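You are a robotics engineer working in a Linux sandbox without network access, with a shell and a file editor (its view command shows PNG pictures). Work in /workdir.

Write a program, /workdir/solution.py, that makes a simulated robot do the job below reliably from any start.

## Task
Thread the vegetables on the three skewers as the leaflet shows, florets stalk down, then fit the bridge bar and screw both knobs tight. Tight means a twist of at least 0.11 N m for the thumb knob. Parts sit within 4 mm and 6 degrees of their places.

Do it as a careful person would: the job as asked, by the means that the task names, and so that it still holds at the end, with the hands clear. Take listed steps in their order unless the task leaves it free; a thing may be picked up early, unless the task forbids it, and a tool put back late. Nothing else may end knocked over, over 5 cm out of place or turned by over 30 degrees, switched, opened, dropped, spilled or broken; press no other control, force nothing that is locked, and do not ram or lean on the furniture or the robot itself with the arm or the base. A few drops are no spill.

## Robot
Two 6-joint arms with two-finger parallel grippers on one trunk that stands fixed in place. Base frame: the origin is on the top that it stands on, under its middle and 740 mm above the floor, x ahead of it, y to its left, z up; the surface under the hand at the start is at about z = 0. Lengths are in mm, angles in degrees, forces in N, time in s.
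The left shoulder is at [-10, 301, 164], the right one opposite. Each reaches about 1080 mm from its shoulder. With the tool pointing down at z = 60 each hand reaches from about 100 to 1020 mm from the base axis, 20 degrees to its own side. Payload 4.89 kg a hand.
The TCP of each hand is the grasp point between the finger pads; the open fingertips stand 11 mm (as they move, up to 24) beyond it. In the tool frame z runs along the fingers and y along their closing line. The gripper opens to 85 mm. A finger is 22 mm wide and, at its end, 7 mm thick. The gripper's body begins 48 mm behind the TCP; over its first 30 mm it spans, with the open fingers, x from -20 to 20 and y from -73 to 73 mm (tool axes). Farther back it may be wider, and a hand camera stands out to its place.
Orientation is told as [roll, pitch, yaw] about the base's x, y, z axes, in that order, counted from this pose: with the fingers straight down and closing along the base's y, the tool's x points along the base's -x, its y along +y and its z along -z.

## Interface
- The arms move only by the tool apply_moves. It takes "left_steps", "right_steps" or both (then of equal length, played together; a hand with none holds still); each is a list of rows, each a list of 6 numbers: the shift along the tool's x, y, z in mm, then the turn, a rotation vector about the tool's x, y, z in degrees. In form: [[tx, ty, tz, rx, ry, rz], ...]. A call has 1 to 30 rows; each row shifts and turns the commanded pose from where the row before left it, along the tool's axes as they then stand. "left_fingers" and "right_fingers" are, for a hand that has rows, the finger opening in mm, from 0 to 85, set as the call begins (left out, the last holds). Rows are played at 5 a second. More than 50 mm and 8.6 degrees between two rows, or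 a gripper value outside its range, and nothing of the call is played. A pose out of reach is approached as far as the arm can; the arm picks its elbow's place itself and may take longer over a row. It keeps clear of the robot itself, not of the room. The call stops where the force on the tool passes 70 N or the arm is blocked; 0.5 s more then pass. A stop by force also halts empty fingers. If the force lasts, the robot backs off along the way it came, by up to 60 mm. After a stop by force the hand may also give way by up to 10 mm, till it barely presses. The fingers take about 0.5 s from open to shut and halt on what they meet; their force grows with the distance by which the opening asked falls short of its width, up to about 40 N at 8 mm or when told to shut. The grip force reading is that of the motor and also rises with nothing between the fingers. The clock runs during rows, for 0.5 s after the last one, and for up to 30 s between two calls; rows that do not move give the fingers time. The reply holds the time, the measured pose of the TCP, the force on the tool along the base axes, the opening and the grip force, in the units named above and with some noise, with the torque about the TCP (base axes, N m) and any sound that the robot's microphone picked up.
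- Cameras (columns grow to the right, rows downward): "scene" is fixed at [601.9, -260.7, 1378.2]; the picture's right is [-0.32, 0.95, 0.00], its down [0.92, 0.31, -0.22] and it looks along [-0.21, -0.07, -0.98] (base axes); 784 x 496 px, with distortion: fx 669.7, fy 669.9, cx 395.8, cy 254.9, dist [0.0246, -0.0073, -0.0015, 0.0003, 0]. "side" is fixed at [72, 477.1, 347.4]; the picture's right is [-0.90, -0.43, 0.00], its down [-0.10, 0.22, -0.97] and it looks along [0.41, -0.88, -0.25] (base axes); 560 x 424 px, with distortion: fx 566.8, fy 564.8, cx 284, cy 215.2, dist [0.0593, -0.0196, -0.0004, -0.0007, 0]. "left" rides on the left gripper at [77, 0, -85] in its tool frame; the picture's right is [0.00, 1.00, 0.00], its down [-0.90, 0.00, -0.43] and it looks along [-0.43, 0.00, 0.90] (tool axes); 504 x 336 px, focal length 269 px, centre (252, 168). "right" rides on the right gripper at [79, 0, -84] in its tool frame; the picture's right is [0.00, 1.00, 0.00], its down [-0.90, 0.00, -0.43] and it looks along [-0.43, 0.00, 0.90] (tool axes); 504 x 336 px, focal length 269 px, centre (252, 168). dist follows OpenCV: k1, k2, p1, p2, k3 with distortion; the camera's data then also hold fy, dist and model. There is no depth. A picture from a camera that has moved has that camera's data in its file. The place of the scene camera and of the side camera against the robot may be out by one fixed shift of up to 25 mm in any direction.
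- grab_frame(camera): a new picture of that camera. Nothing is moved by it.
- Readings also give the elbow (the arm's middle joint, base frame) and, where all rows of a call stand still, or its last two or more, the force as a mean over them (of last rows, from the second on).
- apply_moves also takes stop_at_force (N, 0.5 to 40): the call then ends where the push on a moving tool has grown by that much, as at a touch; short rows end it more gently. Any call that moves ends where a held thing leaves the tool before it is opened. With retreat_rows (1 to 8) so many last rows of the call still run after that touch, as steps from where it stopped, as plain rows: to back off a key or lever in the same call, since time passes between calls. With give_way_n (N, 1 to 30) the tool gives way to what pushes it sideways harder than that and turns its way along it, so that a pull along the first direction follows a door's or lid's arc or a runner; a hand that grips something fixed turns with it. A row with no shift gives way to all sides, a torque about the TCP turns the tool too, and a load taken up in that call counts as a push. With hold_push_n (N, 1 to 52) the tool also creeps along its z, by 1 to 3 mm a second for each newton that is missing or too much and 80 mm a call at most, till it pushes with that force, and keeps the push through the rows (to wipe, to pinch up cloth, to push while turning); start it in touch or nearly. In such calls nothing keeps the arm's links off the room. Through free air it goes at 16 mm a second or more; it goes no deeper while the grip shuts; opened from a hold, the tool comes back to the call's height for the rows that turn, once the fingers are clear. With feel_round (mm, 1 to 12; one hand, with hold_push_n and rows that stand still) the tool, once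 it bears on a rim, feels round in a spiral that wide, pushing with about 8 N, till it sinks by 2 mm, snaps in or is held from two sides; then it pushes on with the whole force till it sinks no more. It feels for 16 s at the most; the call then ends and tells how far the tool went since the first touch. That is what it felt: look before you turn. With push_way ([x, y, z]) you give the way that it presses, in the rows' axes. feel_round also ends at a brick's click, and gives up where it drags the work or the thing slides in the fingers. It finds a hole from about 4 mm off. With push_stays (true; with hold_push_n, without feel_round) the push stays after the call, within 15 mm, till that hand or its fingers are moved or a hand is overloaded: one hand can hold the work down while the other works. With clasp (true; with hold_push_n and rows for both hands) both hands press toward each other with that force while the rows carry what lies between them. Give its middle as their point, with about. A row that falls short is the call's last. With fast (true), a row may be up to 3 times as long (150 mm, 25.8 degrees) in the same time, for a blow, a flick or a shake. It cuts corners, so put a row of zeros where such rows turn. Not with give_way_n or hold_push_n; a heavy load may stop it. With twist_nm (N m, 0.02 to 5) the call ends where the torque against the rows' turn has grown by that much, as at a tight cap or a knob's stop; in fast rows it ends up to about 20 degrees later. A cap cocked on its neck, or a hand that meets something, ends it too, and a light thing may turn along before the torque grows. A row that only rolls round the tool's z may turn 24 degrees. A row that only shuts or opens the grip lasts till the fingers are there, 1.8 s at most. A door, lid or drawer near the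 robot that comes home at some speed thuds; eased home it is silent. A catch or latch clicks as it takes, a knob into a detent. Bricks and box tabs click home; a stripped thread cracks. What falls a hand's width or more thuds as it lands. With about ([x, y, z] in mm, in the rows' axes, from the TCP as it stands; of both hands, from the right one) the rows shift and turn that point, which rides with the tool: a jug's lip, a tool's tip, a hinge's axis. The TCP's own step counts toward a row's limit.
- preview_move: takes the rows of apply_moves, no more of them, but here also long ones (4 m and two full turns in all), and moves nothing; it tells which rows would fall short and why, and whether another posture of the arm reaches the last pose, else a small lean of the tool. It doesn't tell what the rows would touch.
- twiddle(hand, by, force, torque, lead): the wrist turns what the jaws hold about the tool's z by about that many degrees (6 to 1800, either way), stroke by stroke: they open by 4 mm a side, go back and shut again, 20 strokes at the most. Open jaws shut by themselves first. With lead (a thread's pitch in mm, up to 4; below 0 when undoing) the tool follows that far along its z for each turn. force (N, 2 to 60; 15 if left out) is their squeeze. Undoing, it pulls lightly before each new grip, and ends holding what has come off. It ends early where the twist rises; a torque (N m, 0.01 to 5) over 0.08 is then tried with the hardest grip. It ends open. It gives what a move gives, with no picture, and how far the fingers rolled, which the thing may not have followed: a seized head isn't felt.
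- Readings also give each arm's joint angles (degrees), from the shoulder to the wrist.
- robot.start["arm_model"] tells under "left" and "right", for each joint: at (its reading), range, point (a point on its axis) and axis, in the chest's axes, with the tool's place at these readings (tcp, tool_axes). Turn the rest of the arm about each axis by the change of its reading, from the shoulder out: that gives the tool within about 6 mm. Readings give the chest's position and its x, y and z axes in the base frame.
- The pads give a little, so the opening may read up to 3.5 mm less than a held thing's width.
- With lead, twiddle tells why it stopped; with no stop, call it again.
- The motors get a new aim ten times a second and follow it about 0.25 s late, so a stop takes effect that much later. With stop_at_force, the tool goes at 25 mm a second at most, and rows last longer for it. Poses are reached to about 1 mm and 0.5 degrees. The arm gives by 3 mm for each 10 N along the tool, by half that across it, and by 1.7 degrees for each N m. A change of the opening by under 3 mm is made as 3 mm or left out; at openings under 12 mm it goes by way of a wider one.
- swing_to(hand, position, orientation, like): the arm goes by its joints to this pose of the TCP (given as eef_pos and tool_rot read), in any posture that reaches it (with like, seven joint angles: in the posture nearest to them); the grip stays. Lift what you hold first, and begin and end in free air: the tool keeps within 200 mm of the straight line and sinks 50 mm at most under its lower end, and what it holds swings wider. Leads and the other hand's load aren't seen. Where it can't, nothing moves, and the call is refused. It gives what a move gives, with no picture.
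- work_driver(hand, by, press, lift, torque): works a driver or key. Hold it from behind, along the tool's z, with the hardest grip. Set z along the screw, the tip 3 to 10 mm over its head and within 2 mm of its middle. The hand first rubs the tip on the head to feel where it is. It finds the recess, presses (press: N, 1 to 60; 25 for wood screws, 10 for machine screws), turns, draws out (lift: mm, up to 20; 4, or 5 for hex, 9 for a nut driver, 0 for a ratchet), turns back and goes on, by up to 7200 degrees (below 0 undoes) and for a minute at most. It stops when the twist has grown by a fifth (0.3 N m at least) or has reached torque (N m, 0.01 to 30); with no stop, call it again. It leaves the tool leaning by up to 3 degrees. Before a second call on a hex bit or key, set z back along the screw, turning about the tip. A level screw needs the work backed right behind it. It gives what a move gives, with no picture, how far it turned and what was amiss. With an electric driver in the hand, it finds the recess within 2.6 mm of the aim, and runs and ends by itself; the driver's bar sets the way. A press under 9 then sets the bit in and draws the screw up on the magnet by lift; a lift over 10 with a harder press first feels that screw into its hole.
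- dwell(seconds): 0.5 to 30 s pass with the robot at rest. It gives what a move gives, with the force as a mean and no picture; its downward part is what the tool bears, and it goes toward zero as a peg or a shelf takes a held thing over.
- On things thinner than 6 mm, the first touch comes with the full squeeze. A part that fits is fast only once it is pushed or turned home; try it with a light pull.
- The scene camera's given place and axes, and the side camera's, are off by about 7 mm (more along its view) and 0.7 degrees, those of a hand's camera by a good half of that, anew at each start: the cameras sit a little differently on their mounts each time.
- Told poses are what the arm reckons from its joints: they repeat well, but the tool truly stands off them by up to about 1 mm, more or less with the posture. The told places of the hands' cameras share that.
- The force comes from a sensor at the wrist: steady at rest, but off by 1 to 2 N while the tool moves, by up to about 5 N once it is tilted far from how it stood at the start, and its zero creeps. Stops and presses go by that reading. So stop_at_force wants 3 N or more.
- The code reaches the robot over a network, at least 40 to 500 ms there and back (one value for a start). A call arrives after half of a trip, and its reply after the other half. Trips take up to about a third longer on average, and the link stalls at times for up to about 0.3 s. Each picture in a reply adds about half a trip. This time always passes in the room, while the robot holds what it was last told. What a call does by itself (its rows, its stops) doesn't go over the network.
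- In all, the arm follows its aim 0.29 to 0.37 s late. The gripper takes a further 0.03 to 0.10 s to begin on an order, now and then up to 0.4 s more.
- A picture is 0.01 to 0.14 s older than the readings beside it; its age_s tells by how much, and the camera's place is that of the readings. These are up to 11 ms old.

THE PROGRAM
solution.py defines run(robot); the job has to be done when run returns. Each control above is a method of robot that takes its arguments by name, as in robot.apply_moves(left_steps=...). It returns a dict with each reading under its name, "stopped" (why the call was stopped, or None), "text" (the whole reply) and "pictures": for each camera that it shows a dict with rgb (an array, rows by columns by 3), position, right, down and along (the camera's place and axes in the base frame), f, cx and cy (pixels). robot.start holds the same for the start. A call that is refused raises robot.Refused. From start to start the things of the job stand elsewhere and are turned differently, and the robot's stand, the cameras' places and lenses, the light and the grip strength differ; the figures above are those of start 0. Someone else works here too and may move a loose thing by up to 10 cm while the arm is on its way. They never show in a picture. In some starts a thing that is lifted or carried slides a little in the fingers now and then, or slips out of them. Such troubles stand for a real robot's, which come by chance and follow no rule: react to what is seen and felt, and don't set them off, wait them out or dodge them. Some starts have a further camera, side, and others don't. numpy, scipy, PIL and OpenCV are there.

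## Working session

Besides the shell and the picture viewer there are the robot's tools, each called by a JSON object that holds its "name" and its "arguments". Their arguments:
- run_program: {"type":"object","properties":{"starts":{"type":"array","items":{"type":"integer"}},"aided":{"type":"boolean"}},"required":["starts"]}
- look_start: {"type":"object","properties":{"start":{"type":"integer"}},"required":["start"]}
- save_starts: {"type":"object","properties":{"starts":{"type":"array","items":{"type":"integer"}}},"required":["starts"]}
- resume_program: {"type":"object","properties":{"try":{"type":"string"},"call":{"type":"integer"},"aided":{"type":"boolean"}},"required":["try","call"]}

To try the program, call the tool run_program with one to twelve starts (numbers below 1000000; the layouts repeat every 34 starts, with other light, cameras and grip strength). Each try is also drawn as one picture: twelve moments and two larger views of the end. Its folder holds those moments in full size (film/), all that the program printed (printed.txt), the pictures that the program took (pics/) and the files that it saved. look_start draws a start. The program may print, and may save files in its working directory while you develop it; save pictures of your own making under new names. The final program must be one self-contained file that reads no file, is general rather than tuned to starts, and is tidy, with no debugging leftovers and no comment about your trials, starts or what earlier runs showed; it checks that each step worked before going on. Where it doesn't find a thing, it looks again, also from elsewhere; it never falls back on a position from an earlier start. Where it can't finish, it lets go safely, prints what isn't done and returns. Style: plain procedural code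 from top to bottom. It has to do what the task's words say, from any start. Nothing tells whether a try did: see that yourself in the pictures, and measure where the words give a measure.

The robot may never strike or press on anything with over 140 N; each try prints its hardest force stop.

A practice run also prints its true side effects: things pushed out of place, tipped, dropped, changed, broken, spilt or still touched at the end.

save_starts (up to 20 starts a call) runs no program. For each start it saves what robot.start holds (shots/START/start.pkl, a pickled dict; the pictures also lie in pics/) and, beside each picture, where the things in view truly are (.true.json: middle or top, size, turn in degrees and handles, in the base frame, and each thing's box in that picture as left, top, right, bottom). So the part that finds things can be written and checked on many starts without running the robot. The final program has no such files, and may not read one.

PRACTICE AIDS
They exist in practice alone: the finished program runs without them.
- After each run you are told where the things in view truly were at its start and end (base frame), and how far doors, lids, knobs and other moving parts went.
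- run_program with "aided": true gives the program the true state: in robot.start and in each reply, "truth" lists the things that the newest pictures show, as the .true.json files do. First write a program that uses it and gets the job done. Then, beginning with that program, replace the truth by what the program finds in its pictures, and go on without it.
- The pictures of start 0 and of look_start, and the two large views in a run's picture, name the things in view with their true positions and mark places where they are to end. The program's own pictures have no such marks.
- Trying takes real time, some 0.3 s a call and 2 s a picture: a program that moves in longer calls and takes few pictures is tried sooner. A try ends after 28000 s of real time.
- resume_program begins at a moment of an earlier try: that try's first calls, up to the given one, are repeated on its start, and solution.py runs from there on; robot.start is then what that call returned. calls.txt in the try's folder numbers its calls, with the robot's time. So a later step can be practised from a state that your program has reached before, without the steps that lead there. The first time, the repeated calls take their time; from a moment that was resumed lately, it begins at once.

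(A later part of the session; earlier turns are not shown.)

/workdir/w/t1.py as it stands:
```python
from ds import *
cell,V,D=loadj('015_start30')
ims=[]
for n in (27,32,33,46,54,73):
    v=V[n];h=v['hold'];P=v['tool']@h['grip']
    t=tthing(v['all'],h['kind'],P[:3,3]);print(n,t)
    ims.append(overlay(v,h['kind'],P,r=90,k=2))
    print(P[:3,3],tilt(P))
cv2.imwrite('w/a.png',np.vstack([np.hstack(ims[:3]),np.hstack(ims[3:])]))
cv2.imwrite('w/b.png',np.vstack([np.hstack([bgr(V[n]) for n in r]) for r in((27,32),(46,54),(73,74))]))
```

View /workdir/w/a.png

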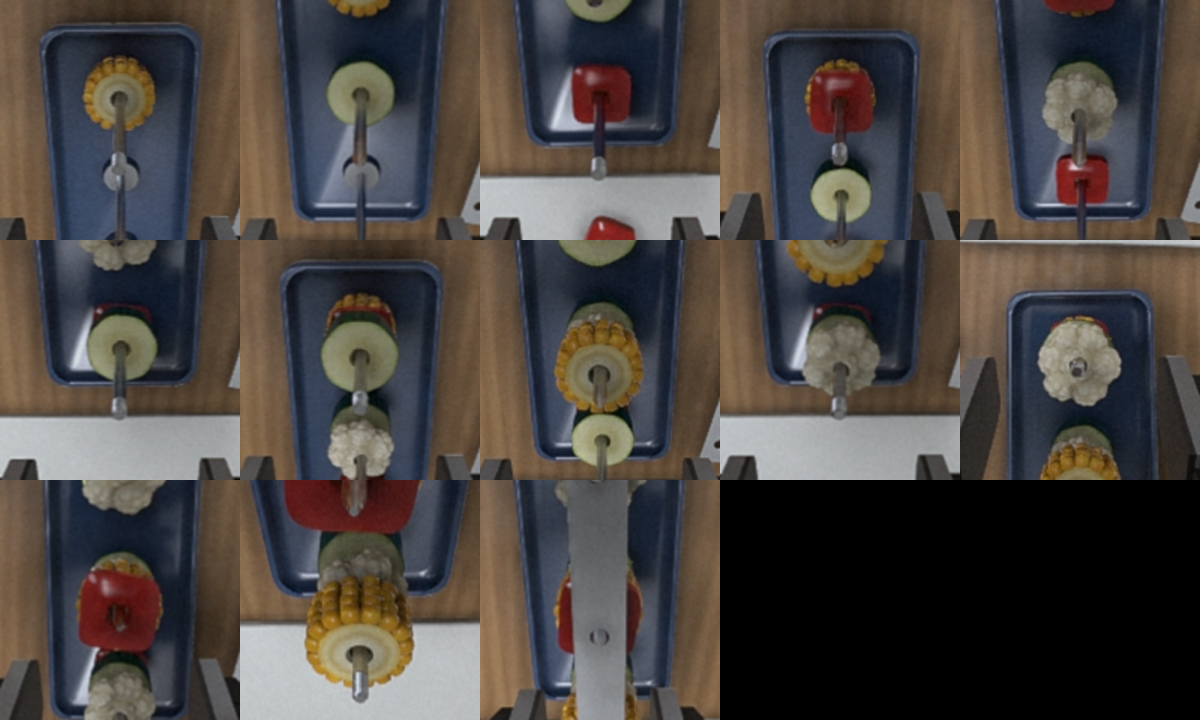

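View /workdir/w/b.png

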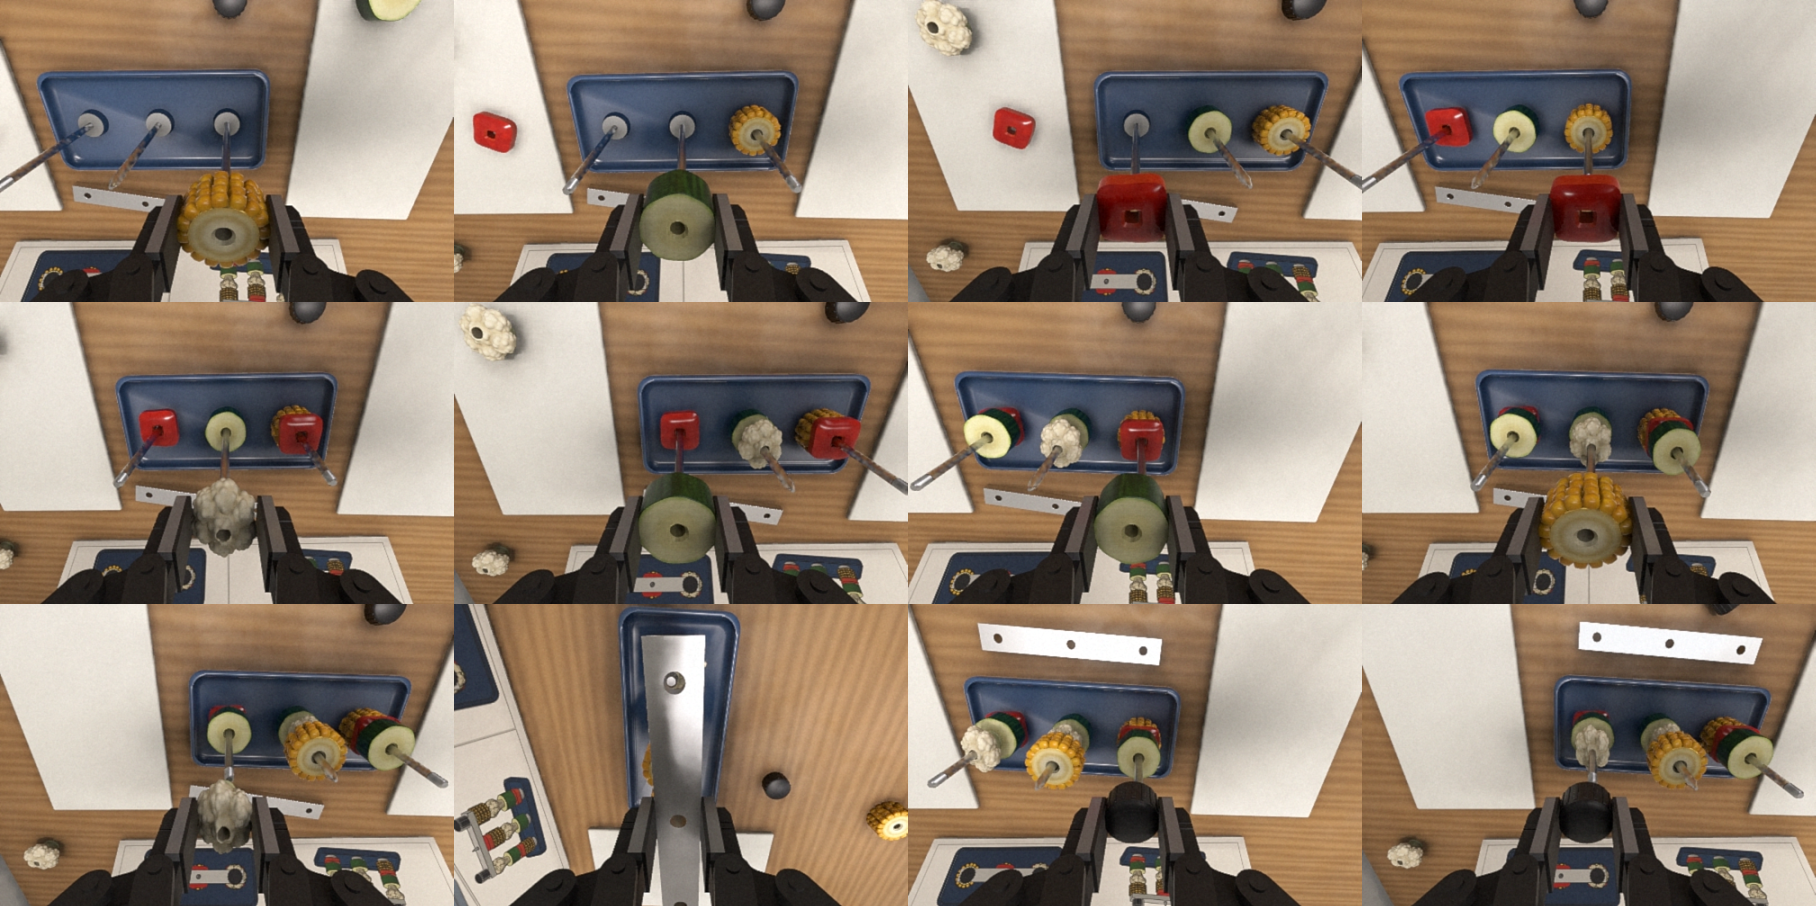

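```bash
cd /workdir && python w/t1.py >/dev/null 2>&1; ls -la w/a.png w/b.png
```

```text
-rw-r--r-- 1 agent agent 1058860 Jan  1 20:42 w/a.png
-rw-r--r-- 1 agent agent 1553565 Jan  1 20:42 w/b.png
```

View /workdir/w/a.png

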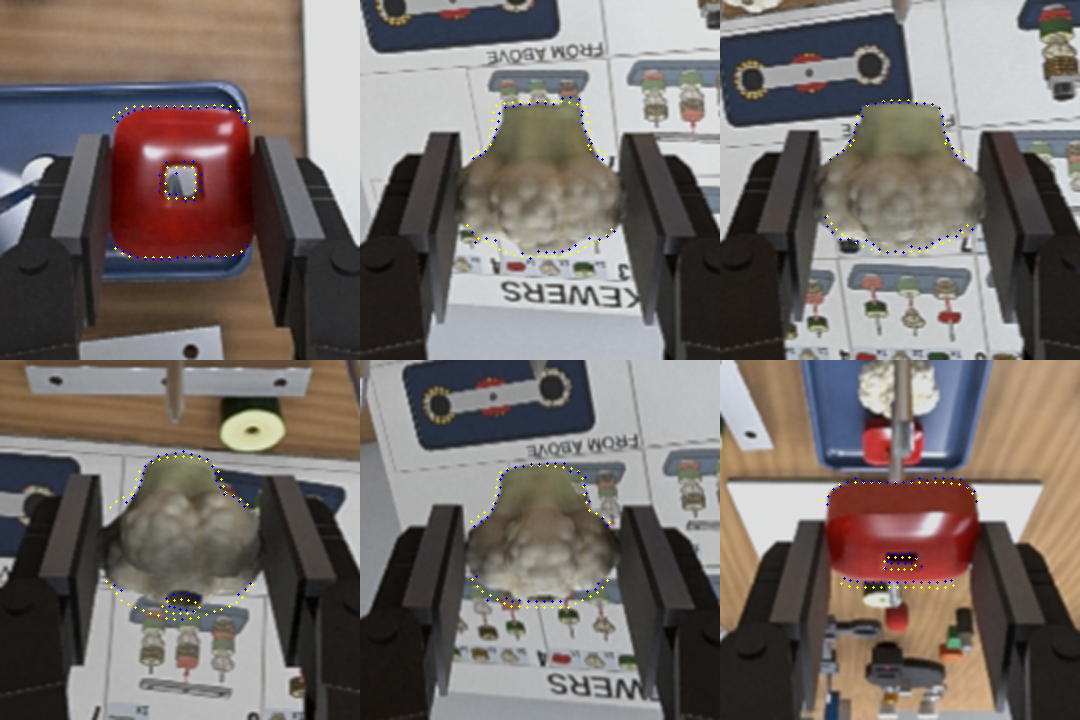

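View /workdir/w/b.png

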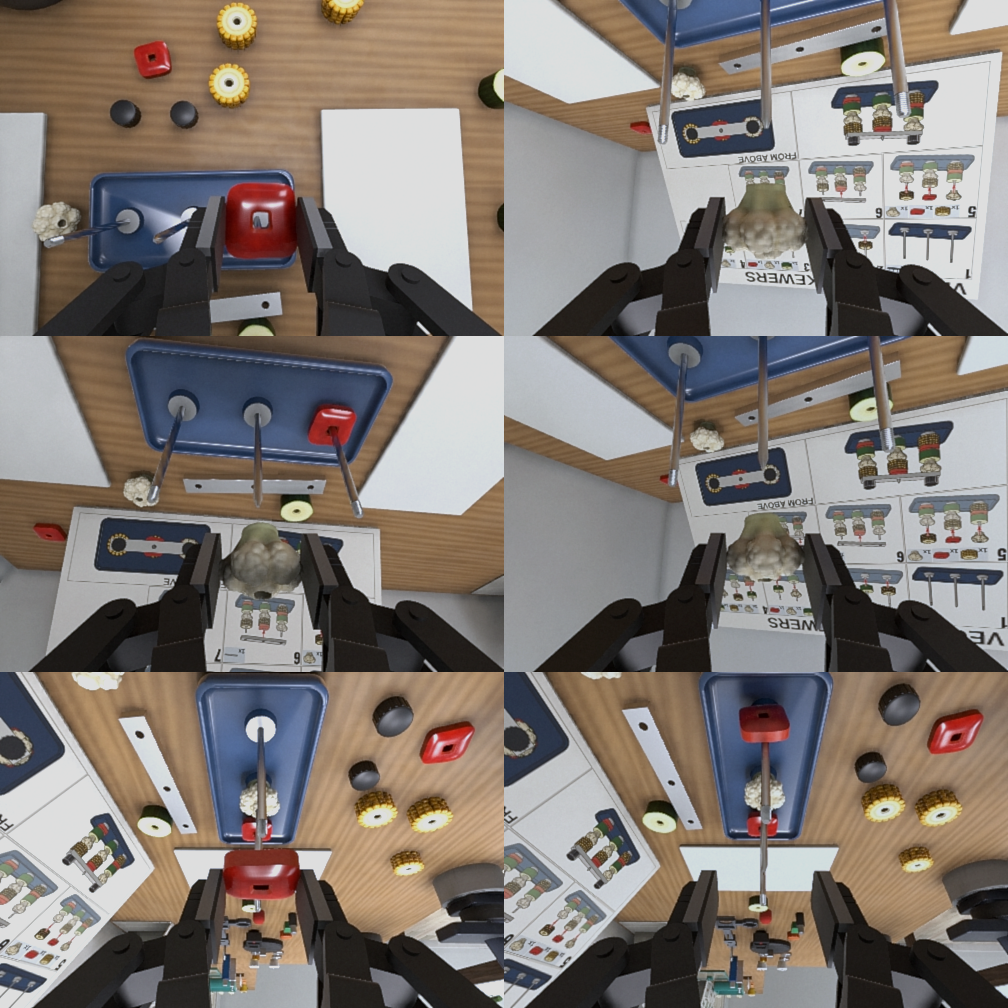

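```bash
cd /workdir && for s in 10 17; do grep -v "head pan" runs/015_start$s/printed.txt | grep -v '^$' | cut -c1-260; done; cat runs/015_start10/calls.txt | cut -c1-150 | sed -n '60,100p'
```

```text
  64   46    measure_stand [ 385.  -552.5   -0. ] tilt 0.0 yaw -90.0 err [0.  0.5 0. ] true tilt 0 yaw 90.0 v19
  64   46   learn_camera right True [-1.5 -2.2 -3.6] [0.4, -0.31, 0.35]
  64   47  survey True wall -939.0 leaflets [[531.0, -705.0, -279.0], [579.0, -39.0, 432.0]] parts {'corn': 4, 'courgette': 4, 'pepper': 4, 'floret': 4, 'knob': 8, 'bar': 8}
[('pepper square', [655.0, -773.0, 6.0], 0)]
candidates [(array([ 653., -771.]), np.float32(0.96)), (array([ 293., -879.]), np.float32(0.96)), (array([ 296., -726.]), np.float32(0.94)), (array([ 359., -114.]), np.float32(0.77))]
  64   47  === pepper on 0
  76   57    measure_part pepper [ 655.4 -771.5    6. ] tilt 0.0 yaw 81.7 score 0.86 v[20, 21] err [0.4 1.5 0. ] true tilt 0 yaw -10.0
 121  113   take right ok [-0.1  0.  18.4] askew -0.1 w 40.8 6.3N F [-0.8, 0.9, -0.3]
 126  119    STOP ['sight_skewer'] [ 476.5 -682.1  254.1] w 38.4 0.1N F [-0.3, -0.2, -0.6] stopped in row 25 (right hand): the held thing left the tool; the commanded pose is now the measured one
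 126  119   sight_skewer FAILED
 126  119   sight_skewer FAILED
 126  119   sight_skewer FAILED
 133  124    measure_stand [ 385.4 -550.7   -0. ] tilt 0.0 yaw -89.4 err [0.4 2.3 0. ] true tilt 0 yaw 90.0 v24
 133  124   look_round [([293.0, -879.0], 0.96, 0), ([296.0, -726.0], 0.94, 0), ([359.0, -114.0], 0.77, 0), ([482.0, -765.0], 0.97, 0)]
 142  132    measure_part pepper [ 481.8 -763.3   14. ] tilt 0.0 yaw 90.5 score 0.92 v[25, 26] err [ 0.8  1.7 -0. ] true tilt 0 yaw -180.0
 158  147   take right ok [-0.2 -0.  20.6] askew 0.1 w 34.8 5.9N F [-0.6, -0.2, -0.2]
 161  150    measure_hold [-0.8  0.4 20.6] askew 0.0 err [ 0.2  2.4 -0.3] true tilt 0 yaw -179.0
 161  150    measure_stand [ 386.7 -551.5   -0. ] tilt 0.0 yaw -89.7 err [1.7 1.5 0. ] true tilt 0 yaw 90.0 v28
 173  162    down to [ 385.8 -486.    59.9] w 34.8 6.3N F [-1.1, 0.2, 0.8] 
 173  162   enter True spin 180 (0.2,-0.3>0.4,-0.3 F[-0.1 -0.3  1. ])9.2
 177  165    is_on_skewer True v29 err [0.3 1.5 0. ] true tilt 0 yaw 180.0
 177  165    is_on_skewer True v29 err [0.3 1.5 0. ] true tilt 0 yaw 180.0
Not done: courgette in layer 1 of the middle skewer, pepper in layer 1 of the right skewer, pepper in layer 2 of the left skewer, floret in layer 2 of the middle skewer, courgette in layer 2 of the right skewer, courgette in layer 3 of the left skewer, corn in
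real 168 s cpu 46 s
  47   35    measure_stand [ 361.5 -140.8   -0. ] tilt 0.0 yaw -87.5 err [0.5 0.2 0. ] true tilt 0 yaw -87.0 v15
  47   35   learn_camera left True [-0.5 -0.7  4.8] [0.41, 0.12, 0.16]
  47   35  survey True wall -540.0 leaflets [[525.0, -297.0, 126.0], [579.0, 366.0, 522.0]] parts {'corn': 3, 'courgette': 4, 'pepper': 4, 'floret': 4, 'knob': 8, 'bar': 8}
[('cored floret', [596.0, -373.0, 16.0], 0)]
candidates [(array([ 599., -375.]), np.float32(0.71)), (array([ 407., -495.]), np.float32(0.7)), (array([ 374., -300.]), np.float32(0.65)), (array([446., 240.]), np.float32(0.33))]
  47   35  === floret on 0
  58   44    measure_part floret [ 596.  -372.6   16. ] tilt 0.0 yaw -14.9 score 0.73 v[16, 17] err [-0.   0.4  0. ] true tilt 0 yaw -138.0
  71   55   take left ok [-4.9  0.  14.9] askew -29.9 w 38.4 14.4N F [-0.5, 0.9, -0.7]
  81   66    measure_hold [-4.9  0.3 15. ] askew -29.9 err [ 0.4  0.6 -0.4] true tilt 0 yaw 150.0
  81   66    measure_stand [ 361.7 -140.6    0. ] tilt 0.0 yaw -86.7 err [0.7 0.4 0. ] true tilt 0 yaw -87.0 v19
  95   79    down to [358.2 -74.9  53.5] w 38.4 14.8N F [0.6, -0.1, -0.6] 
  95   79   enter True spin 0 (-0.1,0.6>-0.3,-0.0 F[ 0.7  0.5 -0.3])8.8
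  99   82    is_on_skewer True v20 err [-1.   0.3  0. ] true tilt 0 yaw 148.0
  99   82    is_on_skewer True v20 err [-1.   0.3  0. ] true tilt 0 yaw 148.0
Not done: courgette in layer 1 of the middle skewer, pepper in layer 1 of the right skewer, pepper in layer 2 of the left skewer, floret in layer 2 of the middle skewer, courgette in layer 2 of the right skewer, courgette in layer 3 of the left skewer, corn in
real 84 s cpu 7 s
60 72.7 s apply_moves
61 72.7 s grab_frame
62 73.0 s preview_move
63 76.9 s apply_moves
64 77.0 s grab_frame
65 107.1 s preview_move
66 108.6 s apply_moves
67 108.7 s grab_frame
68 112.4 s apply_moves
69 113.9 s apply_moves
70 115.8 s apply_moves
71 117.2 s apply_moves
72 119.1 s apply_moves
73 121.0 s apply_moves
74 121.3 s preview_move
75 126.7 s apply_moves
76 126.9 s preview_move
77 128.3 s apply_moves
78 128.4 s grab_frame
79 128.6 s preview_move
80 133.1 s apply_moves
81 133.2 s grab_frame
82 136.0 s preview_move
83 137.9 s apply_moves
84 137.9 s grab_frame
85 138.1 s preview_move
86 142.6 s apply_moves
87 142.7 s grab_frame
88 147.1 s preview_move
89 149.2 s apply_moves
90 149.3 s grab_frame
91 153.0 s apply_moves
92 154.5 s apply_moves
93 156.6 s apply_moves
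94 158.4 s apply_moves
95 158.5 s preview_move
96 161.2 s apply_moves
97 161.3 s grab_frame
98 163.7 s apply_moves
99 165.1 s apply_moves
100 166.4 s apply_moves
```

```bash
cd /workdir && grep -v "head pan" runs/014_start12/printed.txt | grep -E "enter|down to|take|twiddle|SLID" | cut -c1-200 | tail -42
```

```text
 299   take left ok w 37.2 9.9N F [-0.3, -0.2, -0.8]
 313   enter True spin 0 (-0.3,-0.0)8.9
 318    down to [ 367.  -140.2   63.4] w 37.2 9.8N F [0.4, -0.4, 0.2] 
 344   take left ok w 37.6 11.1N F [-0.3, 0.0, -0.8]
 373   enter True spin 0 (0.9,0.0)6.5 (-1.2,0.5)2.0 (-0.1,1.0)2.9 (0.8,1.3)9.0
 378    down to [ 368.  -203.8   66.4] w 37.6 11.2N F [-0.2, -0.2, -0.3] 
 404   take left ok w 38.0 11.0N F [0.0, -0.3, -0.3]
 420   enter True spin 0 (0.0,0.5)2.6 (-1.1,-0.3)9.8
 424    down to [366.5 -73.1  65.5] w 37.6 10.8N F [-0.5, -0.6, 0.1] 
 452   take left ok w 40.8 9.6N F [-0.1, -0.2, -0.5]
 465   enter True spin 0 (-0.4,-0.2)8.8
 468    down to [ 367.  -139.7   79. ] w 40.8 9.5N F [-0.4, -0.6, -0.4] 
 496   take left ok w 37.2 8.4N F [0.1, -0.4, -0.4]
 524   enter True spin 0 (0.3,-0.1)3.4 (-1.2,-0.5)3.6 (-0.4,0.7)9.2
 526    down to [ 367.6 -202.3  120.9] w 37.2 7.3N F [-0.6, -0.3, -0.3] stopped in row 5 (left hand): the force on the tool changed 
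 552   take left ok w 37.6 12.9N F [-0.3, -0.3, -0.1]
 565   enter True spin 0 (-0.3,0.0)9.4
 568    down to [367.4 -74.1  87.1] w 37.6 13.6N F [-0.1, 0.5, -1.1] 
 603   take left ok w 34.8 9.6N F [-0.2, -0.9, -0.6]
 607    check_hold SLID [ 2.8 -0.  19.2] askew -13.3 err [-0.4  4.3  1. ] true tilt 2 yaw 180.0
 616   enter True spin 0 (-0.6,-0.2)8.4
 619    down to [ 366.8 -139.6   96.4] w 34.5 8.1N F [-0.2, 1.0, 2.9] 
 649   take left ok w 42.8 19.2N F [0.1, -1.1, -0.4]
 653    check_hold SLID [ 3.  -0.2 17.9] askew 27.8 err [-0.6 -0.6 -0.5] true tilt 0 yaw 22.0
 700   enter False spin 15 (0.7,0.4)2.2 (-1.6,-0.2)1.2 (-0.9,0.4)1.2 (1.0,1.3)2.7 (1.9,0.6)3.6 (1.3,-0.9)2.4 (0.5,0.1)2.1
 735   enter True spin 0 (0.4,0.5)1.8 (-0.8,-0.2)1.2 (-0.5,0.9)1.1 (1.5,1.4)2.3 (2.4,-0.5)8.7
 737    down to [ 366.7 -205.9  111.6] w 42.8 18.4N F [-0.4, -1.6, 0.4] stopped in row 6 (left hand): the force on the tool changed 
 765   take left ok w 22.0 33.7N F [-0.8, -0.5, -1.3]
 777   enter True spin 0 (0.1,0.8)9.3
 779    down to [ 367.5 -140.4  107.4] w 22.0 33.3N F [-0.6, 0.4, -0.6] 
 805   take left ok w 26.8 33.4N F [-0.5, -0.1, -0.8]
 830   enter True spin 0 (-0.2,0.4)2.2 (-1.1,-0.1)2.6 (-1.1,1.0)6.2
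 830    twiddle 720 [367.0, -73.0, 142.3] [-0.3, -0.5, -90.0] 40.8 [0.04, -0.02, 0.0] None [('fingers rolled', 720.0), ('strokes', 6)]
 881    twiddle 720 [367.3, -73.4, 141.4] [-1.3, -0.6, -90.2] 40.8 [0.03, -0.1, -0.01] None [('fingers rolled', 720.0), ('strokes', 6)]
 931    twiddle 720 [366.6, -72.6, 139.2] [-1.2, -0.8, -90.3] 40.4 [0.06, 0.01, 0.0] None [('fingers rolled', 720.0), ('strokes', 6)]
 982    twiddle 720 [366.3, -72.5, 139.3] [-0.9, -0.6, -106.3] 40.4 [0.05, -0.04, 0.01] the twist at the wrist rose to the torque asked for [('fingers rolled', 15.0), ('strokes', 2)]
1020   take left ok w 26.4 33.4N F [-0.8, -0.4, -1.1]
1070   enter False spin 0 (0.3,0.3)2.5 (-1.1,0.6)1.6 (-0.1,1.0)2.0 (0.8,1.2)2.4 (1.4,0.1)2.3 (0.8,-0.8)1.9 (-1.0,-1.3)0.5
1104   enter True spin 0 (1.2,0.1)2.4 (-1.7,0.4)0.7 (-0.0,1.2)1.4 (1.1,1.4)2.0 (1.7,-0.0)6.1
1104    twiddle 720 [366.1, -204.0, 143.4] [-1.2, -0.2, -89.2] 40.4 [-0.06, -0.12, -0.01] None [('fingers rolled', 720.0), ('strokes', 6)]
1155    twiddle 720 [365.9, -204.5, 141.1] [-1.5, -0.5, -89.7] 40.0 [0.01, 0.0, 0.01] None [('fingers rolled', 720.0), ('strokes', 6)]
1207    twiddle 720 [365.6, -204.1, 139.3] [-1.7, -0.2, -89.7] 39.3 [0.04, -0.09, -0.02] the twist at the wrist rose to the torque asked for [('fingers rolled', 670.0), ('strokes', 7)]
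```

```bash
cd /workdir && grep -l feel_round runs/*/solution.py; for r in 004 005 007 008 009 010 011 012; do echo "== $r"; grep -v '^$' runs/${r}_*/printed.txt | cut -c1-170 | head -14; done 2>/dev/null | head -120
```

```text
runs/007_start12/solution.py
== 004
go [382. 228. 200.] -> [381.9, 227.8, 200.0] [0.0, 0.1, 0.0] F [-0.1, -0.8, 0.0] [0.09, -0.02, 0.03] w 65.3 0.0 t 2.6 None {}
go [382. 228.  70.] -> [381.5, 227.7, 70.3] [0.0, 0.1, 0.0] F [-0.5, -0.1, 0.2] [-0.02, -0.05, 0.03] w 65.3 0.2 t 4.4 None {}
go [382. 228.  25.] -> [381.8, 227.7, 25.7] [0.0, 0.1, 0.0] F [-0.6, -0.4, -0.1] [0.05, -0.08, 0.01] w 65.3 0.2 t 6.9 None {}
grip 0 -> [381.8, 227.6, 26.2] [0.0, 0.1, 0.0] F [-0.8, -0.1, 2.6] [0.07, -0.03, 0.02] w 35.6 30.6 t 9.5 None {}
go [382. 228. 190.] -> [382.5, 227.4, 190.1] [0.0, 0.1, 0.0] F [-0.1, -0.1, -0.7] [0.02, 0.0, -0.01] w 35.6 30.3 t 11.5 None {}
go [ 368. -140.  190.] -> [368.0, -140.0, 189.4] [0.0, 0.1, 0.0] F [-0.4, 0.0, -0.1] [-0.03, -0.06, -0.01] w 35.6 30.8 t 14.9 None {}
go [ 368. -140.  155.] -> [368.2, -139.9, 155.0] [0.1, 0.1, 0.0] F [-0.4, 0.3, 0.3] [-0.02, -0.07, 0.01] w 35.6 30.1 t 16.4 None {}
go [ 368. -140.  145.] -> [368.0, -139.8, 145.4] [0.1, 0.1, 0.0] F [-0.4, -0.3, -0.1] [0.04, -0.05, 0.0] w 35.6 30.3 t 18.8 None {}
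go [ 368. -140.  135.] -> [368.1, -139.8, 135.0] [0.1, 0.1, 0.0] F [0.1, -0.1, 0.0] [0.01, 0.03, 0.02] w 35.6 30.7 t 20.9 None {}
go [ 368. -140.  120.] -> [367.8, -139.9, 120.1] [0.1, 0.1, 0.0] F [-0.3, -0.5, 0.0] [0.05, -0.04, 0.04] w 35.6 30.9 t 23.1 None {}
go [ 368. -140.  100.] -> [368.0, -140.0, 99.8] [0.1, 0.1, 0.0] F [-0.3, -0.5, -0.3] [0.08, -0.05, 0.03] w 35.6 30.5 t 26.2 None {}
go [ 368. -140.   85.] -> [367.9, -139.8, 84.9] [0.1, 0.1, 0.0] F [-0.2, 0.2, 0.1] [0.0, -0.05, 0.01] w 35.6 30.8 t 28.6 None {}
grip 55 -> [367.9, -139.8, 84.9] [0.1, 0.1, 0.0] F [-0.2, 0.2, 0.5] [-0.02, -0.05, 0.02] w 55.2 0.1 t 30.2 None {}
{'name': 'courgette round', 'centre': [368.0, -140.0, 26.0], 'size': [40.0, 38.0, 20.0], 'yaw': -123.0, 'tilt': 0, 'foot_top_z': [16.0, 36.0]}
== 005
go [ 400. -380.  300.] -> [399.5, -379.6, 300.3] [0.0, 0.1, -0.2] F [-0.4, -0.3, -0.4] [0.04, -0.06, 0.0] w 85.1 0.1 t 3.0 None {}
go [400.   0. 330.] -> [399.3, 0.2, 330.5] [0.0, -0.1, 0.1] F [0.5, -0.5, 0.0] [0.09, 0.08, 0.02] w 85.1 0.1 t 5.0 None {}
go [400.   0. 330.] -> [400.0, 0.6, 330.3] [0.0, 0.0, -90.0] F [0.4, 0.2, -0.1] [-0.03, 0.06, 0.02] w 85.1 0.2 t 8.6 None {}
go [ 400. -150.  380.] -> [399.8, -150.1, 380.2] [0.1, -70.1, -90.2] F [-1.7, 0.9, 1.6] [0.12, -0.11, 0.28] w 85.1 0.0 t 11.6 None {}
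go [ 400. -380.  300.] -> [399.7, -380.2, 299.9] [-0.1, 0.0, 89.8] F [0.0, -0.1, -0.2] [0.01, -0.01, -0.01] w 85.1 0.0 t 15.5 None {}
grip 40 -> [399.7, -380.2, 299.9] [-0.1, 0.0, 89.8] F [0.0, 0.0, -0.1] [0.01, -0.01, -0.01] w 40.0 0.0 t 17.5 None {}
go [ 400. -380.  300.] -> [400.2, -380.2, 299.8] [0.0, 0.2, 0.1] F [0.1, 0.0, -0.3] [-0.02, 0.02, -0.01] w 40.0 0.0 t 21.4 None {}
grip 70 -> [399.8, -150.0, 380.2] [0.1, -70.1, -90.2] F [-1.8, 0.7, 1.6] [0.15, -0.12, 0.29] w 70.3 0.0 t 23.6 None {}
grip 55 -> [399.8, -150.0, 380.1] [0.1, -70.1, -90.2] F [-1.8, 0.7, 1.6] [0.15, -0.12, 0.28] w 55.1 0.1 t 25.5 None {}
grip 40 -> [399.8, -150.0, 380.1] [0.1, -70.1, -90.2] F [-1.9, 0.8, 1.6] [0.15, -0.12, 0.3] w 40.3 0.1 t 27.3 None {}
grip 25 -> [399.8, -150.0, 380.0] [0.1, -70.1, -90.2] F [-1.8, 0.8, 1.6] [0.14, -0.12, 0.29] w 25.2 0.1 t 29.2 None {}
grip 0 -> [399.8, -150.0, 380.0] [0.1, -70.1, -90.2] F [-1.8, 1.0, 1.6] [0.13, -0.12, 0.28] w 0.0 29.5 t 31.0 None {}
== 007
grip corn [400.6, 47.8, 33.0] F [-0.4, -0.3, -0.2] w 42.4 t 12.8 
corn 0 ([369.0, -74.0, 147.0], -64.0, 0)
(0, 0):X[-0.2 -0.5 -3.3] F[-0.8, 0.2, -0.6]
(1.5, 0):X[ 1.4 -0.2 -1.6] F[-1.1, -0.3, 0.2]
(-1.5, 0):in[-1.6 -0.6 -8.1] F[-0.6, -0.3, -0.2]
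(2.5, 0):X[ 2.8 -0.7 -0.6] F[-0.5, -0.4, 0.0]
(-2.5, 0):X[-2.4  0.6 -2.6] F[0.0, -0.3, -0.6]
(0, 1.5):in[-0.2  0.7 -8. ] F[-0.1, -0.6, -0.4]
(0, -1.5):X[ 0.7 -1.5 -1.9] F[-0.1, 0.1, 0.8]
(0, 2.5):X[-0.2  1.4 -3.2] F[-0.9, -1.1, -1.3]
(0, -2.5):X[ 0.5 -2.8 -1. ] F[-0.3, 0.4, 0.2]
down [368.8, -74.1, 80.7] F [-3.8, 0.6, 0.6] w 42.0 t 68.8 
  -> ([369.0, -74.0, 27.0], -70.0, 0) 27.0
grip courgette [262.4, 49.4, 34.0] F [-0.9, -0.5, 0.4] w 34.8 t 79.8 
== 008
courgette 0 41:41.2/0.1N 40:40.4/0.0N 39:39.3/0.1N 38:38.4/0.0N 37:37.6/1.3N 36:37.2/4.8N 35:36.8/7.5N 34:36.4/10.5N 33:36.0/14.3N later 36.0/14.0N
courgette 45 41:40.8/0.0N 40:40.8/0.2N 39:39.6/0.1N 38:38.7/3.1N 37:38.4/4.9N 36:38.0/9.3N 35:37.6/12.4N later 37.6/12.4N
courgette 90 41:40.8/0.1N 40:40.0/0.2N 39:39.6/2.2N 38:39.3/2.8N 37:38.4/7.0N 36:38.0/10.4N 35:38.0/12.9N later 38.0/13.0N
corn 0 44:44.5/0.0N 43:43.2/0.0N 42:42.4/0.0N 41:41.2/0.1N 40:40.8/1.6N 39:40.8/6.4N 38:40.8/13.2N 37:40.8/19.1N later 40.8/19.4N
corn 45 44:44.5/0.0N 43:43.2/0.1N 42:42.4/0.6N 41:42.4/4.0N 40:42.4/10.3N 39:42.4/15.9N later 42.4/15.4N
corn 90 44:44.5/0.1N 43:43.6/0.0N 42:42.8/0.7N 41:42.8/5.0N 40:42.8/13.0N 39:42.8/18.8N later 42.8/18.3N
pepper 0 37:37.2/0.1N 36:36.0/0.2N 35:35.6/1.3N 34:36.8/0.1N 33:34.8/6.7N 32:34.5/10.8N 31:34.5/14.5N 30:34.1/17.8N later 34.1/17.8N
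pepper 90 37:37.2/0.2N 36:36.0/0.1N 35:35.6/1.0N 34:35.2/4.3N 33:34.8/9.2N 32:34.5/13.0N 31:34.5/14.6N 30:34.1/17.7N later 34.1/18.0N
floret 0 42:42.4/0.1N 41:41.2/0.1N 40:40.4/0.1N 39:39.3/0.0N 38:38.4/0.0N 37:37.2/0.1N 36:36.4/0.0N 35:35.2/0.0N 34:34.5/0.1N 33:33.1/0.1N later 33.1/0.1N
floret 15 42:42.0/0.2N 41:41.2/0.1N 40:40.0/0.0N 39:39.3/0.0N 38:38.0/0.0N 37:37.2/0.1N 36:36.0/0.2N 35:35.2/0.0N 34:34.1/0.0N 33:33.1/0.1N later 33.1/0.1N
floret 30 42:42.0/0.1N 41:41.2/0.0N 40:40.0/0.1N 39:39.3/0.0N 38:38.0/0.0N 37:37.2/0.0N 36:36.0/0.1N 35:35.2/0.1N 34:34.1/0.1N 33:33.1/0.2N later 33.1/0.0N
floret 60 42:42.0/0.0N 41:41.2/0.0N 40:40.0/0.1N 39:39.3/0.1N 38:38.0/0.0N 37:37.2/0.0N 36:36.0/0.0N 35:35.2/0.1N 34:34.1/0.0N 33:33.1/0.0N later 33.1/0.1N
floret 90 42:42.0/0.0N 41:41.2/0.1N 40:40.0/0.1N 39:39.3/0.0N 38:38.0/0.2N 37:37.2/0.0N 36:36.0/0.1N 35:35.2/0.1N 34:34.1/0.1N 33:33.1/0.0N later 33.1/0.1N
no way
== 009
floret 180 41:41.2/0.1N 39.5:39.1/0.0N 38:38.9/1.3N 36.5:37.9/4.2N 35:37.2/8.4N later 37.2/8.2N
floret 195 41:40.8/0.1N 39.5:40.4/1.1N 38:38.9/3.7N 36.5:38.4/5.6N 35:37.6/10.3N later 37.6/10.4N
floret 210 41:41.2/0.0N 39.5:39.1/0.0N 38:38.4/1.6N 36.5:37.9/4.6N 35:37.2/8.4N 33.5:36.8/13.6N 32:36.4/18.4N later 36.4/18.2N
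floret 60 41:40.8/0.0N 39.5:40.0/1.0N 38:39.1/3.4N 36.5:38.9/5.7N 35:37.9/10.7N later 37.9/10.9N
floret 240 41:41.5/0.1N 39.5:39.6/0.5N 38:38.9/3.8N 36.5:38.9/5.6N 35:37.9/10.0N later 37.9/10.7N
floret 90 41:41.5/0.0N 39.5:40.0/2.0N 38:39.6/4.7N 36.5:39.1/8.9N later 39.1/8.9N
floret 120 41:41.5/0.1N 39.5:40.0/1.6N 38:39.6/4.6N 36.5:38.9/8.2N later 38.9/8.9N
== 010
grip bar [467.7, -171.0, 26.2] [0.3, -0.4, 78.9] F [0.0, -0.2, 0.0] w 22.0 33.8 t 14.2 
([368.0, -139.0, 142.0], 90.0, 0) ([368.0, -140.0, 62.0], -90.0, 0)
(0, 0):in[ 0.2  0.  -7.8] F[-0.1, -0.5, -0.6]
(1.5, 0):in[ 0.6 -1.1 -8. ] F[-0.1, 0.0, -0.6]
(-1.5, 0):in[-1.3 -0.2 -8.1] F[0.7, -0.2, -0.8]
(2.5, 0):X[ 2.8 -0.1 -0.4] F[-0.8, -0.2, 0.3]
(-2.5, 0):X[-1.7  0.1 -4. ] F[0.6, -0.2, -1.3]
(0, 1.5):X[-0.5  0.9 -1.7] F[-0.7, -0.3, -1.1]
(0, -1.5):X[ 0.2 -1.4 -1.8] F[-0.4, -0.3, -1.5]
(0, 2.5):X[-0.   2.6 -0.5] F[-0.3, -0.2, 0.0]
(0, -2.5):X[ 0.4 -1.7 -1.2] F[-0.6, -0.4, -0.5]
bar down [367.9, -139.7, 116.8] [0.5, 0.0, 90.1] F [-0.7, 0.1, -0.6] w 22.0 33.7 t 72.2 
([368.0, -140.0, 96.0], 90.0, 1) ([368.0, -140.0, 62.0], -90.0, 0)
([368.0, -140.0, 21.0], 90.0, 0)
== 011
  35   measure_stand FAILED v9
  35  survey False wall -540.0 leaflets [[537.0, -345.0, 93.0], [572.0, 381.0, 522.0]] parts {'corn': 0, 'courgette': 0, 'pepper': 0, 'floret': 0, 'knob': 0, 'bar': 0}
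  82   measure_stand FAILED v21
  82  survey False wall -549.0 leaflets [[543.0, -345.0, 93.0], [572.0, 381.0, 522.0]] parts {'corn': 0, 'courgette': 0, 'pepper': 0, 'floret': 0, 'knob': 0, 'bar': 0}
 124   measure_stand FAILED v32
 124  survey False wall -549.0 leaflets [[543.0, -345.0, 72.0], [572.0, 381.0, 522.0]] parts {'corn': 0, 'courgette': 0, 'pepper': 0, 'floret': 0, 'knob': 0, 'bar': 0}
Not done: the stand was not found
real 98 s cpu 8 s
== 012
  56    measure_stand [ 367.8 -139.1   -0. ] tilt 0.0 yaw -90.4 err [-0.2  0.9  0. ] true tilt 0 yaw -90.0 v15
  56   learn_camera left True [ 3.  -6.2  7.2] [-0.06, -0.8, 0.37]
  56  survey True wall -537.0 leaflets [[528.0, -351.0, 72.0], [575.0, 366.0, 522.0]] parts {'corn': 3, 'courgette': 4, 'pepper': 4, 'floret': 3, 'knob': 8, 'bar': 8}
  56  === corn on 0
real 48 s cpu 5 s
Traceback (most recent call last):
  File "solution.py", line 1473, in run
    try: _run(robot)
         ~~~~^^^^^^^
  File "solution.py", line 1399, in run
```

```bash
cd /workdir && grep -v '^$' runs/007_start12/printed.txt | cut -c1-260 | tail -n +14; grep -n -B3 -A8 feel_round runs/007_start12/solution.py | tail -40; ls runs/007_start12 runs/004_start12; grep -v '^$' runs/004_start12/printed.txt | tail -3 | cut -c1-300
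```

```text
grip courgette [262.4, 49.4, 34.0] F [-0.9, -0.5, 0.4] w 34.8 t 79.8 
courgette 1 ([367.0, -141.0, 146.0], 9.0, 0)
(2, 0):in[ 2.   0.2 -7.8] F[0.0, -0.1, -0.4]
(3.5, 0):X[ 3.2  0.2 -4.6] F[-0.8, 0.0, -0.3]
(0, -3.5):X[ 0.2 -3.3 -3. ] F[-0.3, 0.6, 0.9]
down [368.3, -140.1, 81.7] F [0.4, 0.2, 0.4] w 34.8 t 107.5 
  -> ([368.0, -140.0, 26.0], 3.0, 0) 26.0
grip pepper [233.7, -131.5, 25.2] F [-0.3, 0.0, 0.6] w 33.5 t 118.9 
pepper 2 ([368.0, -207.0, 143.0], 90.0, 0)
(0, 0):in[-0.4  0.3 -7.9] F[0.0, 0.1, 0.0]
(1.5, 0):in[ 1.6 -0.  -8.6] F[-0.4, 0.0, 0.0]
(-1.5, 0):X[-1.4  0.5 -2.7] F[-0.3, -0.4, -0.2]
(2.5, 0):X[ 1.7 -0.2 -3. ] F[0.5, -0.2, 0.5]
(-2.5, 0):X[-1.6  0.2 -2.8] F[1.0, -0.5, 0.3]
(0, 1.5):X[ 0.3  1.5 -2.8] F[-0.4, -0.2, 0.2]
(0, -1.5):X[ 0.2 -1.3 -2.3] F[-0.1, 0.5, 0.6]
(0, 2.5):X[-0.1  1.9 -3.5] F[0.2, -2.1, -0.7]
(0, -2.5):X[ 0.4 -2.4 -1.3] F[-0.2, 0.3, 0.7]
down [368.5, -205.6, 81.5] F [-0.2, 0.1, 0.1] w 33.5 t 175.6 
  -> ([367.0, -206.0, 22.0], 90.0, 0) 22.0
grip pepper [372.3, -328.3, 33.0] F [-0.1, 0.1, 0.3] w 33.5 t 186.6 
pepper 0 ([369.0, -75.0, 142.0], 180.0, 0)
feel [369.0, -75.3, 74.6] F [-0.9, -0.2, 1.1] w 33.5 t 203.7 stopped in row 3 (left hand): it sank and bears again, or is held from
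t: 203.7 [('stopped', 'stopped in row 3 (left hand): it sank and bears again, or is held from two sides; the commanded pose is now the measured one'), ('t', 203.7), ('the left tool went since the first touch', [-2.1, 0.3, -73.0]), ('stopped in row 3 (left hand
([369.0, -76.0, 55.0], -180.0, 0)
down [368.0, -74.1, 81.0] F [-0.2, -0.6, 0.3] w 33.5 t 213.5 
  -> ([368.0, -75.0, 44.0], 180.0, 0) 44.0
grip floret [82.6, -259.6, 36.4] F [-0.3, -0.5, 0.4] w 33.5 t 225.3 
floret 1 ([368.0, -141.0, 151.0], -124.0, 0)
down [367.5, -140.5, 145.6] F [0.3, -0.4, -0.2] w 32.0 t 236.7 stopped in row 3 (left hand): the force on the tool changed by as much
  -> ([368.0, -141.0, 52.0], -124.0, 0) 52.0
grip courgette [163.2, 122.1, 26.3] F [0.0, -0.3, 0.2] w 35.2 t 248.3 
courgette 2 ([367.0, -207.0, 146.0], -36.0, 0)
stop [367.0, -206.0, 147.2] F [0.7, -1.1, -0.6] w 34.8 t 257.3 stopped in row 6 (left hand): the force on the tool changed by as much
feel [365.0, -200.5, 74.6] F [-6.0, -6.4, 6.8] w 34.5 t 282.1 
down [365.4, -200.1, 74.6] F [-0.1, -0.2, 0.9] w 34.5 t 283.1 stopped in row 1 (left hand): the force on the tool changed by as much
  -> ([365.0, -201.0, 38.0], -35.0, 0) 38.0
grip courgette [382.2, 228.3, 25.9] F [-0.4, -0.2, 2.0] w 34.5 t 295.5 
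courgette 0 ([368.0, -74.0, 146.0], -124.0, 0)
feel [370.8, -69.1, 75.5] F [-0.2, -0.1, 0.5] w 34.1 t 319.7 stopped in row 3 (left hand): it sank and bears again, or is held from
t: 319.7 [('stopped', 'stopped in row 3 (left hand): it sank and bears again, or is held from two sides; the commanded pose is now the measured one'), ('t', 319.7), ('the left tool went since the first touch', [-0.4, 6.8, -73.7]), ('stopped in row 3 (left hand
([371.0, -70.0, 60.0], -124.0, 0)
stop [368.8, -74.2, 149.0] F [-0.5, -0.4, 0.6] w 33.5 t 324.9 stopped in row 5 (left hand): the force on the tool changed by as much
feel [369.7, -72.0, 74.9] F [-0.2, 0.0, 1.8] w 33.5 t 333.2 stopped in row 3 (left hand): it sank and bears again, or is held from
down [369.4, -72.0, 80.5] F [-0.1, -0.1, -0.6] w 33.5 t 334.8 
  -> ([370.0, -72.0, 60.0], -123.0, 0) 60.0
grip corn [203.0, -56.4, 25.3] F [-0.2, 0.1, 0.3] w 42.8 t 345.8 
corn 1 ([367.0, -140.0, 147.0], -120.0, 0)
stop [368.0, -139.9, 143.6] F [0.1, -0.2, -0.2] w 42.8 t 354.2 stopped in row 7 (left hand): the force on the tool changed by as much
feel [366.8, -138.2, 91.7] F [-0.5, -0.2, 0.4] w 42.8 t 359.9 stopped in row 3 (left hand): it sank and bears again, or is held from
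down [366.8, -137.9, 94.0] F [-0.7, -0.4, -0.6] w 42.8 t 361.3 
  -> ([367.0, -138.0, 79.0], -119.0, 0) 79.0
grip floret [283.4, -356.7, 44.8] F [-0.1, 0.6, 2.7] w 30.4 t 372.8 
floret 2 ([367.0, -207.0, 152.0], -58.0, 0)
stop [368.3, -206.3, 160.4] F [0.2, -0.2, 1.0] w 28.9 t 380.7 stopped in row 5 (left hand): the force on the tool changed by as much
feel [372.0, -202.3, 154.0] F [-4.6, 8.3, 8.6] w 27.2 t 398.1 
down [372.7, -202.8, 152.3] F [0.5, 2.7, -1.6] w 27.2 t 399.4 stopped in row 2 (left hand): the force on the tool changed by as much
  -> ([371.0, -203.0, 123.0], -57.0, 3) 64.0
no grasp floret
no grasp pepper
no grasp corn
grip bar [467.7, -171.3, 26.8] F [-0.4, -0.1, 0.5] w 22.0 t 412.0 
([368.0, -140.0, 141.0], 90.0, 0)
(0, 0):X[ 0.1 -0.  -0.9] F[-0.5, -0.1, 0.8]
(1.5, 0):X[ 1.5  0.2 -0.6] F[-0.5, 0.0, 0.5]
(-1.5, 0):X[-1.6 -0.2 -0.9] F[-0.5, -0.2, 0.4]
(2.5, 0):X[ 2.1 -0.1 -0.6] F[-0.4, 0.1, 0.1]
(0, 1.5):X[-0.4  1.7 -0.6] F[-0.5, -0.1, 0.7]
(0, -1.5):X[-0.2 -1.6 -0.7] F[-1.0, -0.1, 1.2]
(0, 2.5):X[-0.7  2.7 -0.6] F[-0.3, 0.5, 0.8]
bar down [368.0, -140.8, 150.0] F [-0.3, 0.6, 0.8] w 22.0 t 452.3 stopped in row 5 (left hand): the force on the tool changed by as much
([293.0, -132.0, 5.0], 85.0, 0)
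grip knob [265.1, -71.3, 29.5] F [-0.4, 0.0, 2.8] w 26.4 t 465.0 
([368.0, -75.0, 154.0], 96.0, 0)
knob down [367.6, -73.7, 152.8] F [0.0, -0.1, 1.0] w 26.4 t 473.2 stopped in row 7 (left hand): the force on the tool changed by as much
([367.0, -74.0, 132.0], 97.0, 0)
tw [368.1, -74.0, 149.2] F [-0.1, -0.7, 0.0] w 0.0 t 494.7 the grip shut on nothing
[('stopped', 'the grip shut on nothing'), ('t', 494.7), ('fingers rolled', 200.0), ('strokes', 2)]
([256.0, -89.0, 13.0], -30.0, 86) [([375.0, -137.0, 62.0], -94.0)]
tw [368.1, -74.0, 149.2] F [-0.3, -0.6, 0.4] w 0.0 t 497.4 the jaws are shut, and hold nothing
[('stopped', 'the jaws are shut, and hold nothing'), ('t', 497.4), ('fingers rolled', 0.0), ('strokes', 0)]
([256.0, -89.0, 13.0], -30.0, 86) [([375.0, -137.0, 62.0], -94.0)]
tw [368.1, -73.9, 149.2] F [-0.1, -0.5, 0.3] w 0.0 t 500.2 the jaws are shut, and hold nothing
[('stopped', 'the jaws are shut, and hold nothing'), ('t', 500.2), ('fingers rolled', 0.0), ('strokes', 0)]
([256.0, -89.0, 13.0], -30.0, 86) [([375.0, -137.0, 62.0], -94.0)]
t: 500.2
left_eef_pos: [368.1, -73.9, 149.2]
left_tool_rot: [-0.6, 0.2, -20.3]
left_wrist_force: [-0.1, -0.5, 0.3]
left_mean force: [-0.13, -0.67, 0.19]
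left_torque: [0.06, 0.0, 0.02]
left_gripper_width: 0.0
left_grip_force: 28.0
left_joint angles: [44.5, 16.1, 0.0, 101.4, 117.6, 89.4, 24.2]
left_elbow: [138.8, 332.0, 571.9]
right_eef_pos: [21.8, -45.5, 647.1]
right_tool_rot: [0.0, 0.1, 74.9]
right_wrist_force: [0.6, 0.3, -0.1]
right_mean force: [0.83, 0.29, -0.25]
right_torque: [-0.03, 0.09, 0.01]
right_gripper_width: 85.2
right_grip_force: 0.0
right_joint angles: [75.0, 0.1, 0.0, 39.9, 39.9, 90.0, 0.0]
right_elbow: [53.1, -418.0, 588.8]
chest position: [0.1, -0.1, 163.9]
chest axes: [[1.0, 0.0, 0.0], [0.0, 1.0, 0.0], [0.0, 0.0, 1.0]]
fingers rolled: 0.0
strokes: 0
stopped: the jaws are shut, and hold nothing
grip knob [207.0, -274.9, 29.7] F [-0.6, -0.2, 2.1] w 26.8 t 509.7 
([368.0, -206.0, 154.0], -180.0, 0)
knob down [368.2, -205.9, 153.2] F [-0.2, -0.4, 0.7] w 26.8 t 517.9 stopped in row 7 (left hand): the force on the tool changed by as much
([368.0, -206.0, 132.0], -180.0, 0)
614-            if (L,i) in((0,0),(0,2),(3,0),(0,1)): probe(G,kind,i,[(0,0),(1.5,0),(-1.5,0),(2.5,0),(-2.5,0),(0,1.5),(0,-1.5),(0,2.5),(0,-2.5)] if i!=1 else [(2,0),(3.5,0),(0,-3.5)])
615-            if (L,i) in((2,0),(1,0),(3,2)):
616-                move_straight(cell,h,at(G,i,top+2,2.5,-2))
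617:                play(cell,h,[STILL]*3,hold_push_n=8,feel_round=5);say('feel');print(cell['reading']['text'].split('\n')[0][:300],[ (k,v) for k,v in cell['reading'].items() if not k.startswith(('left','right','chest')) and k not in('text','truth','pictures')])
618-                print(near(keep('felt'),kind,(pose_of(cell,h)@G)[:3,3]))
619-                move_straight(cell,h,at(G,i,top+6))
620-            move_straight(cell,h,at(G,i,top+3))
621-            s=move_straight(cell,h,at(G,i,top-8),step=2,stop_at_force=3)
622-            if s:
623:                say('stop');play(cell,h,[STILL]*3,hold_push_n=8,feel_round=5);say('feel')
624-            goal=16+sum(HEIGHT[k] for k in cell['stacks'][i])+HEIGHT[kind]/2
625-            P=pose_of(cell,h);P[2,3]=max(at(G,i,goal+1)[2,3],124-48+5)
626-            move_straight(cell,h,P,step=5,stop_at_force=5);say('down')
627-            set_fingers(cell,h,WIDTH[kind]+10);P[2,3]=165;move_straight(cell,h,P);cell['stacks'][i].append(kind)
628-            print('  ->',near(keep('placed',kind=kind,index=i),kind,skewer_foot(cell['stand'],i)+[0,0,goal]),goal)
629-    G=fetch('bar');top=129
630-    yaw=[y for y in(90,-90) if solve_joints(cell,h,at(G,1,top+12,yaw=y))[1][0]][0]
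631-    if not travel(cell,h,at(G,1,top+12,yaw=yaw),load=load_balls('bar',G)): print('travel failed')
runs/004_start12:
calls.txt
film
film.png
pics
printed.txt
shots.pkl
solution.py

runs/007_start12:
calls.txt
film
film.png
pics
printed.txt
solution.py
views.pkl
{'name': 'pepper square', 'centre': [366.0, -183.0, 19.0], 'size': [36.0, 36.0, 12.0], 'yaw': 80.0, 'tilt': 18, 'foot_top_z': [7.0, 31.0]}
go [ 368. -200.  190.] -> [368.0, -199.8, 190.2] [-0.2, -0.1, 0.1] F [-0.2, -0.2, -0.5] [0.04, -0.02, 0.0] w 55.2 0.1 t 74.1 None {}
{'name': 'pepper square', 'centre': [366.0, -183.0, 19.0], 'size': [36.0, 36.0, 12.0], 'yaw': 80.0, 'tilt': 18, 'foot_top_z': [7.0, 31.0]} {'name': 'roasting stand', 'centre': [368.0, -140.0, 62.0], 'size': [210.0, 100.0, 124.0], 'yaw': -90.0, 'tilt': 0, 'foot_top_z': [0.0, 124.0]}
```

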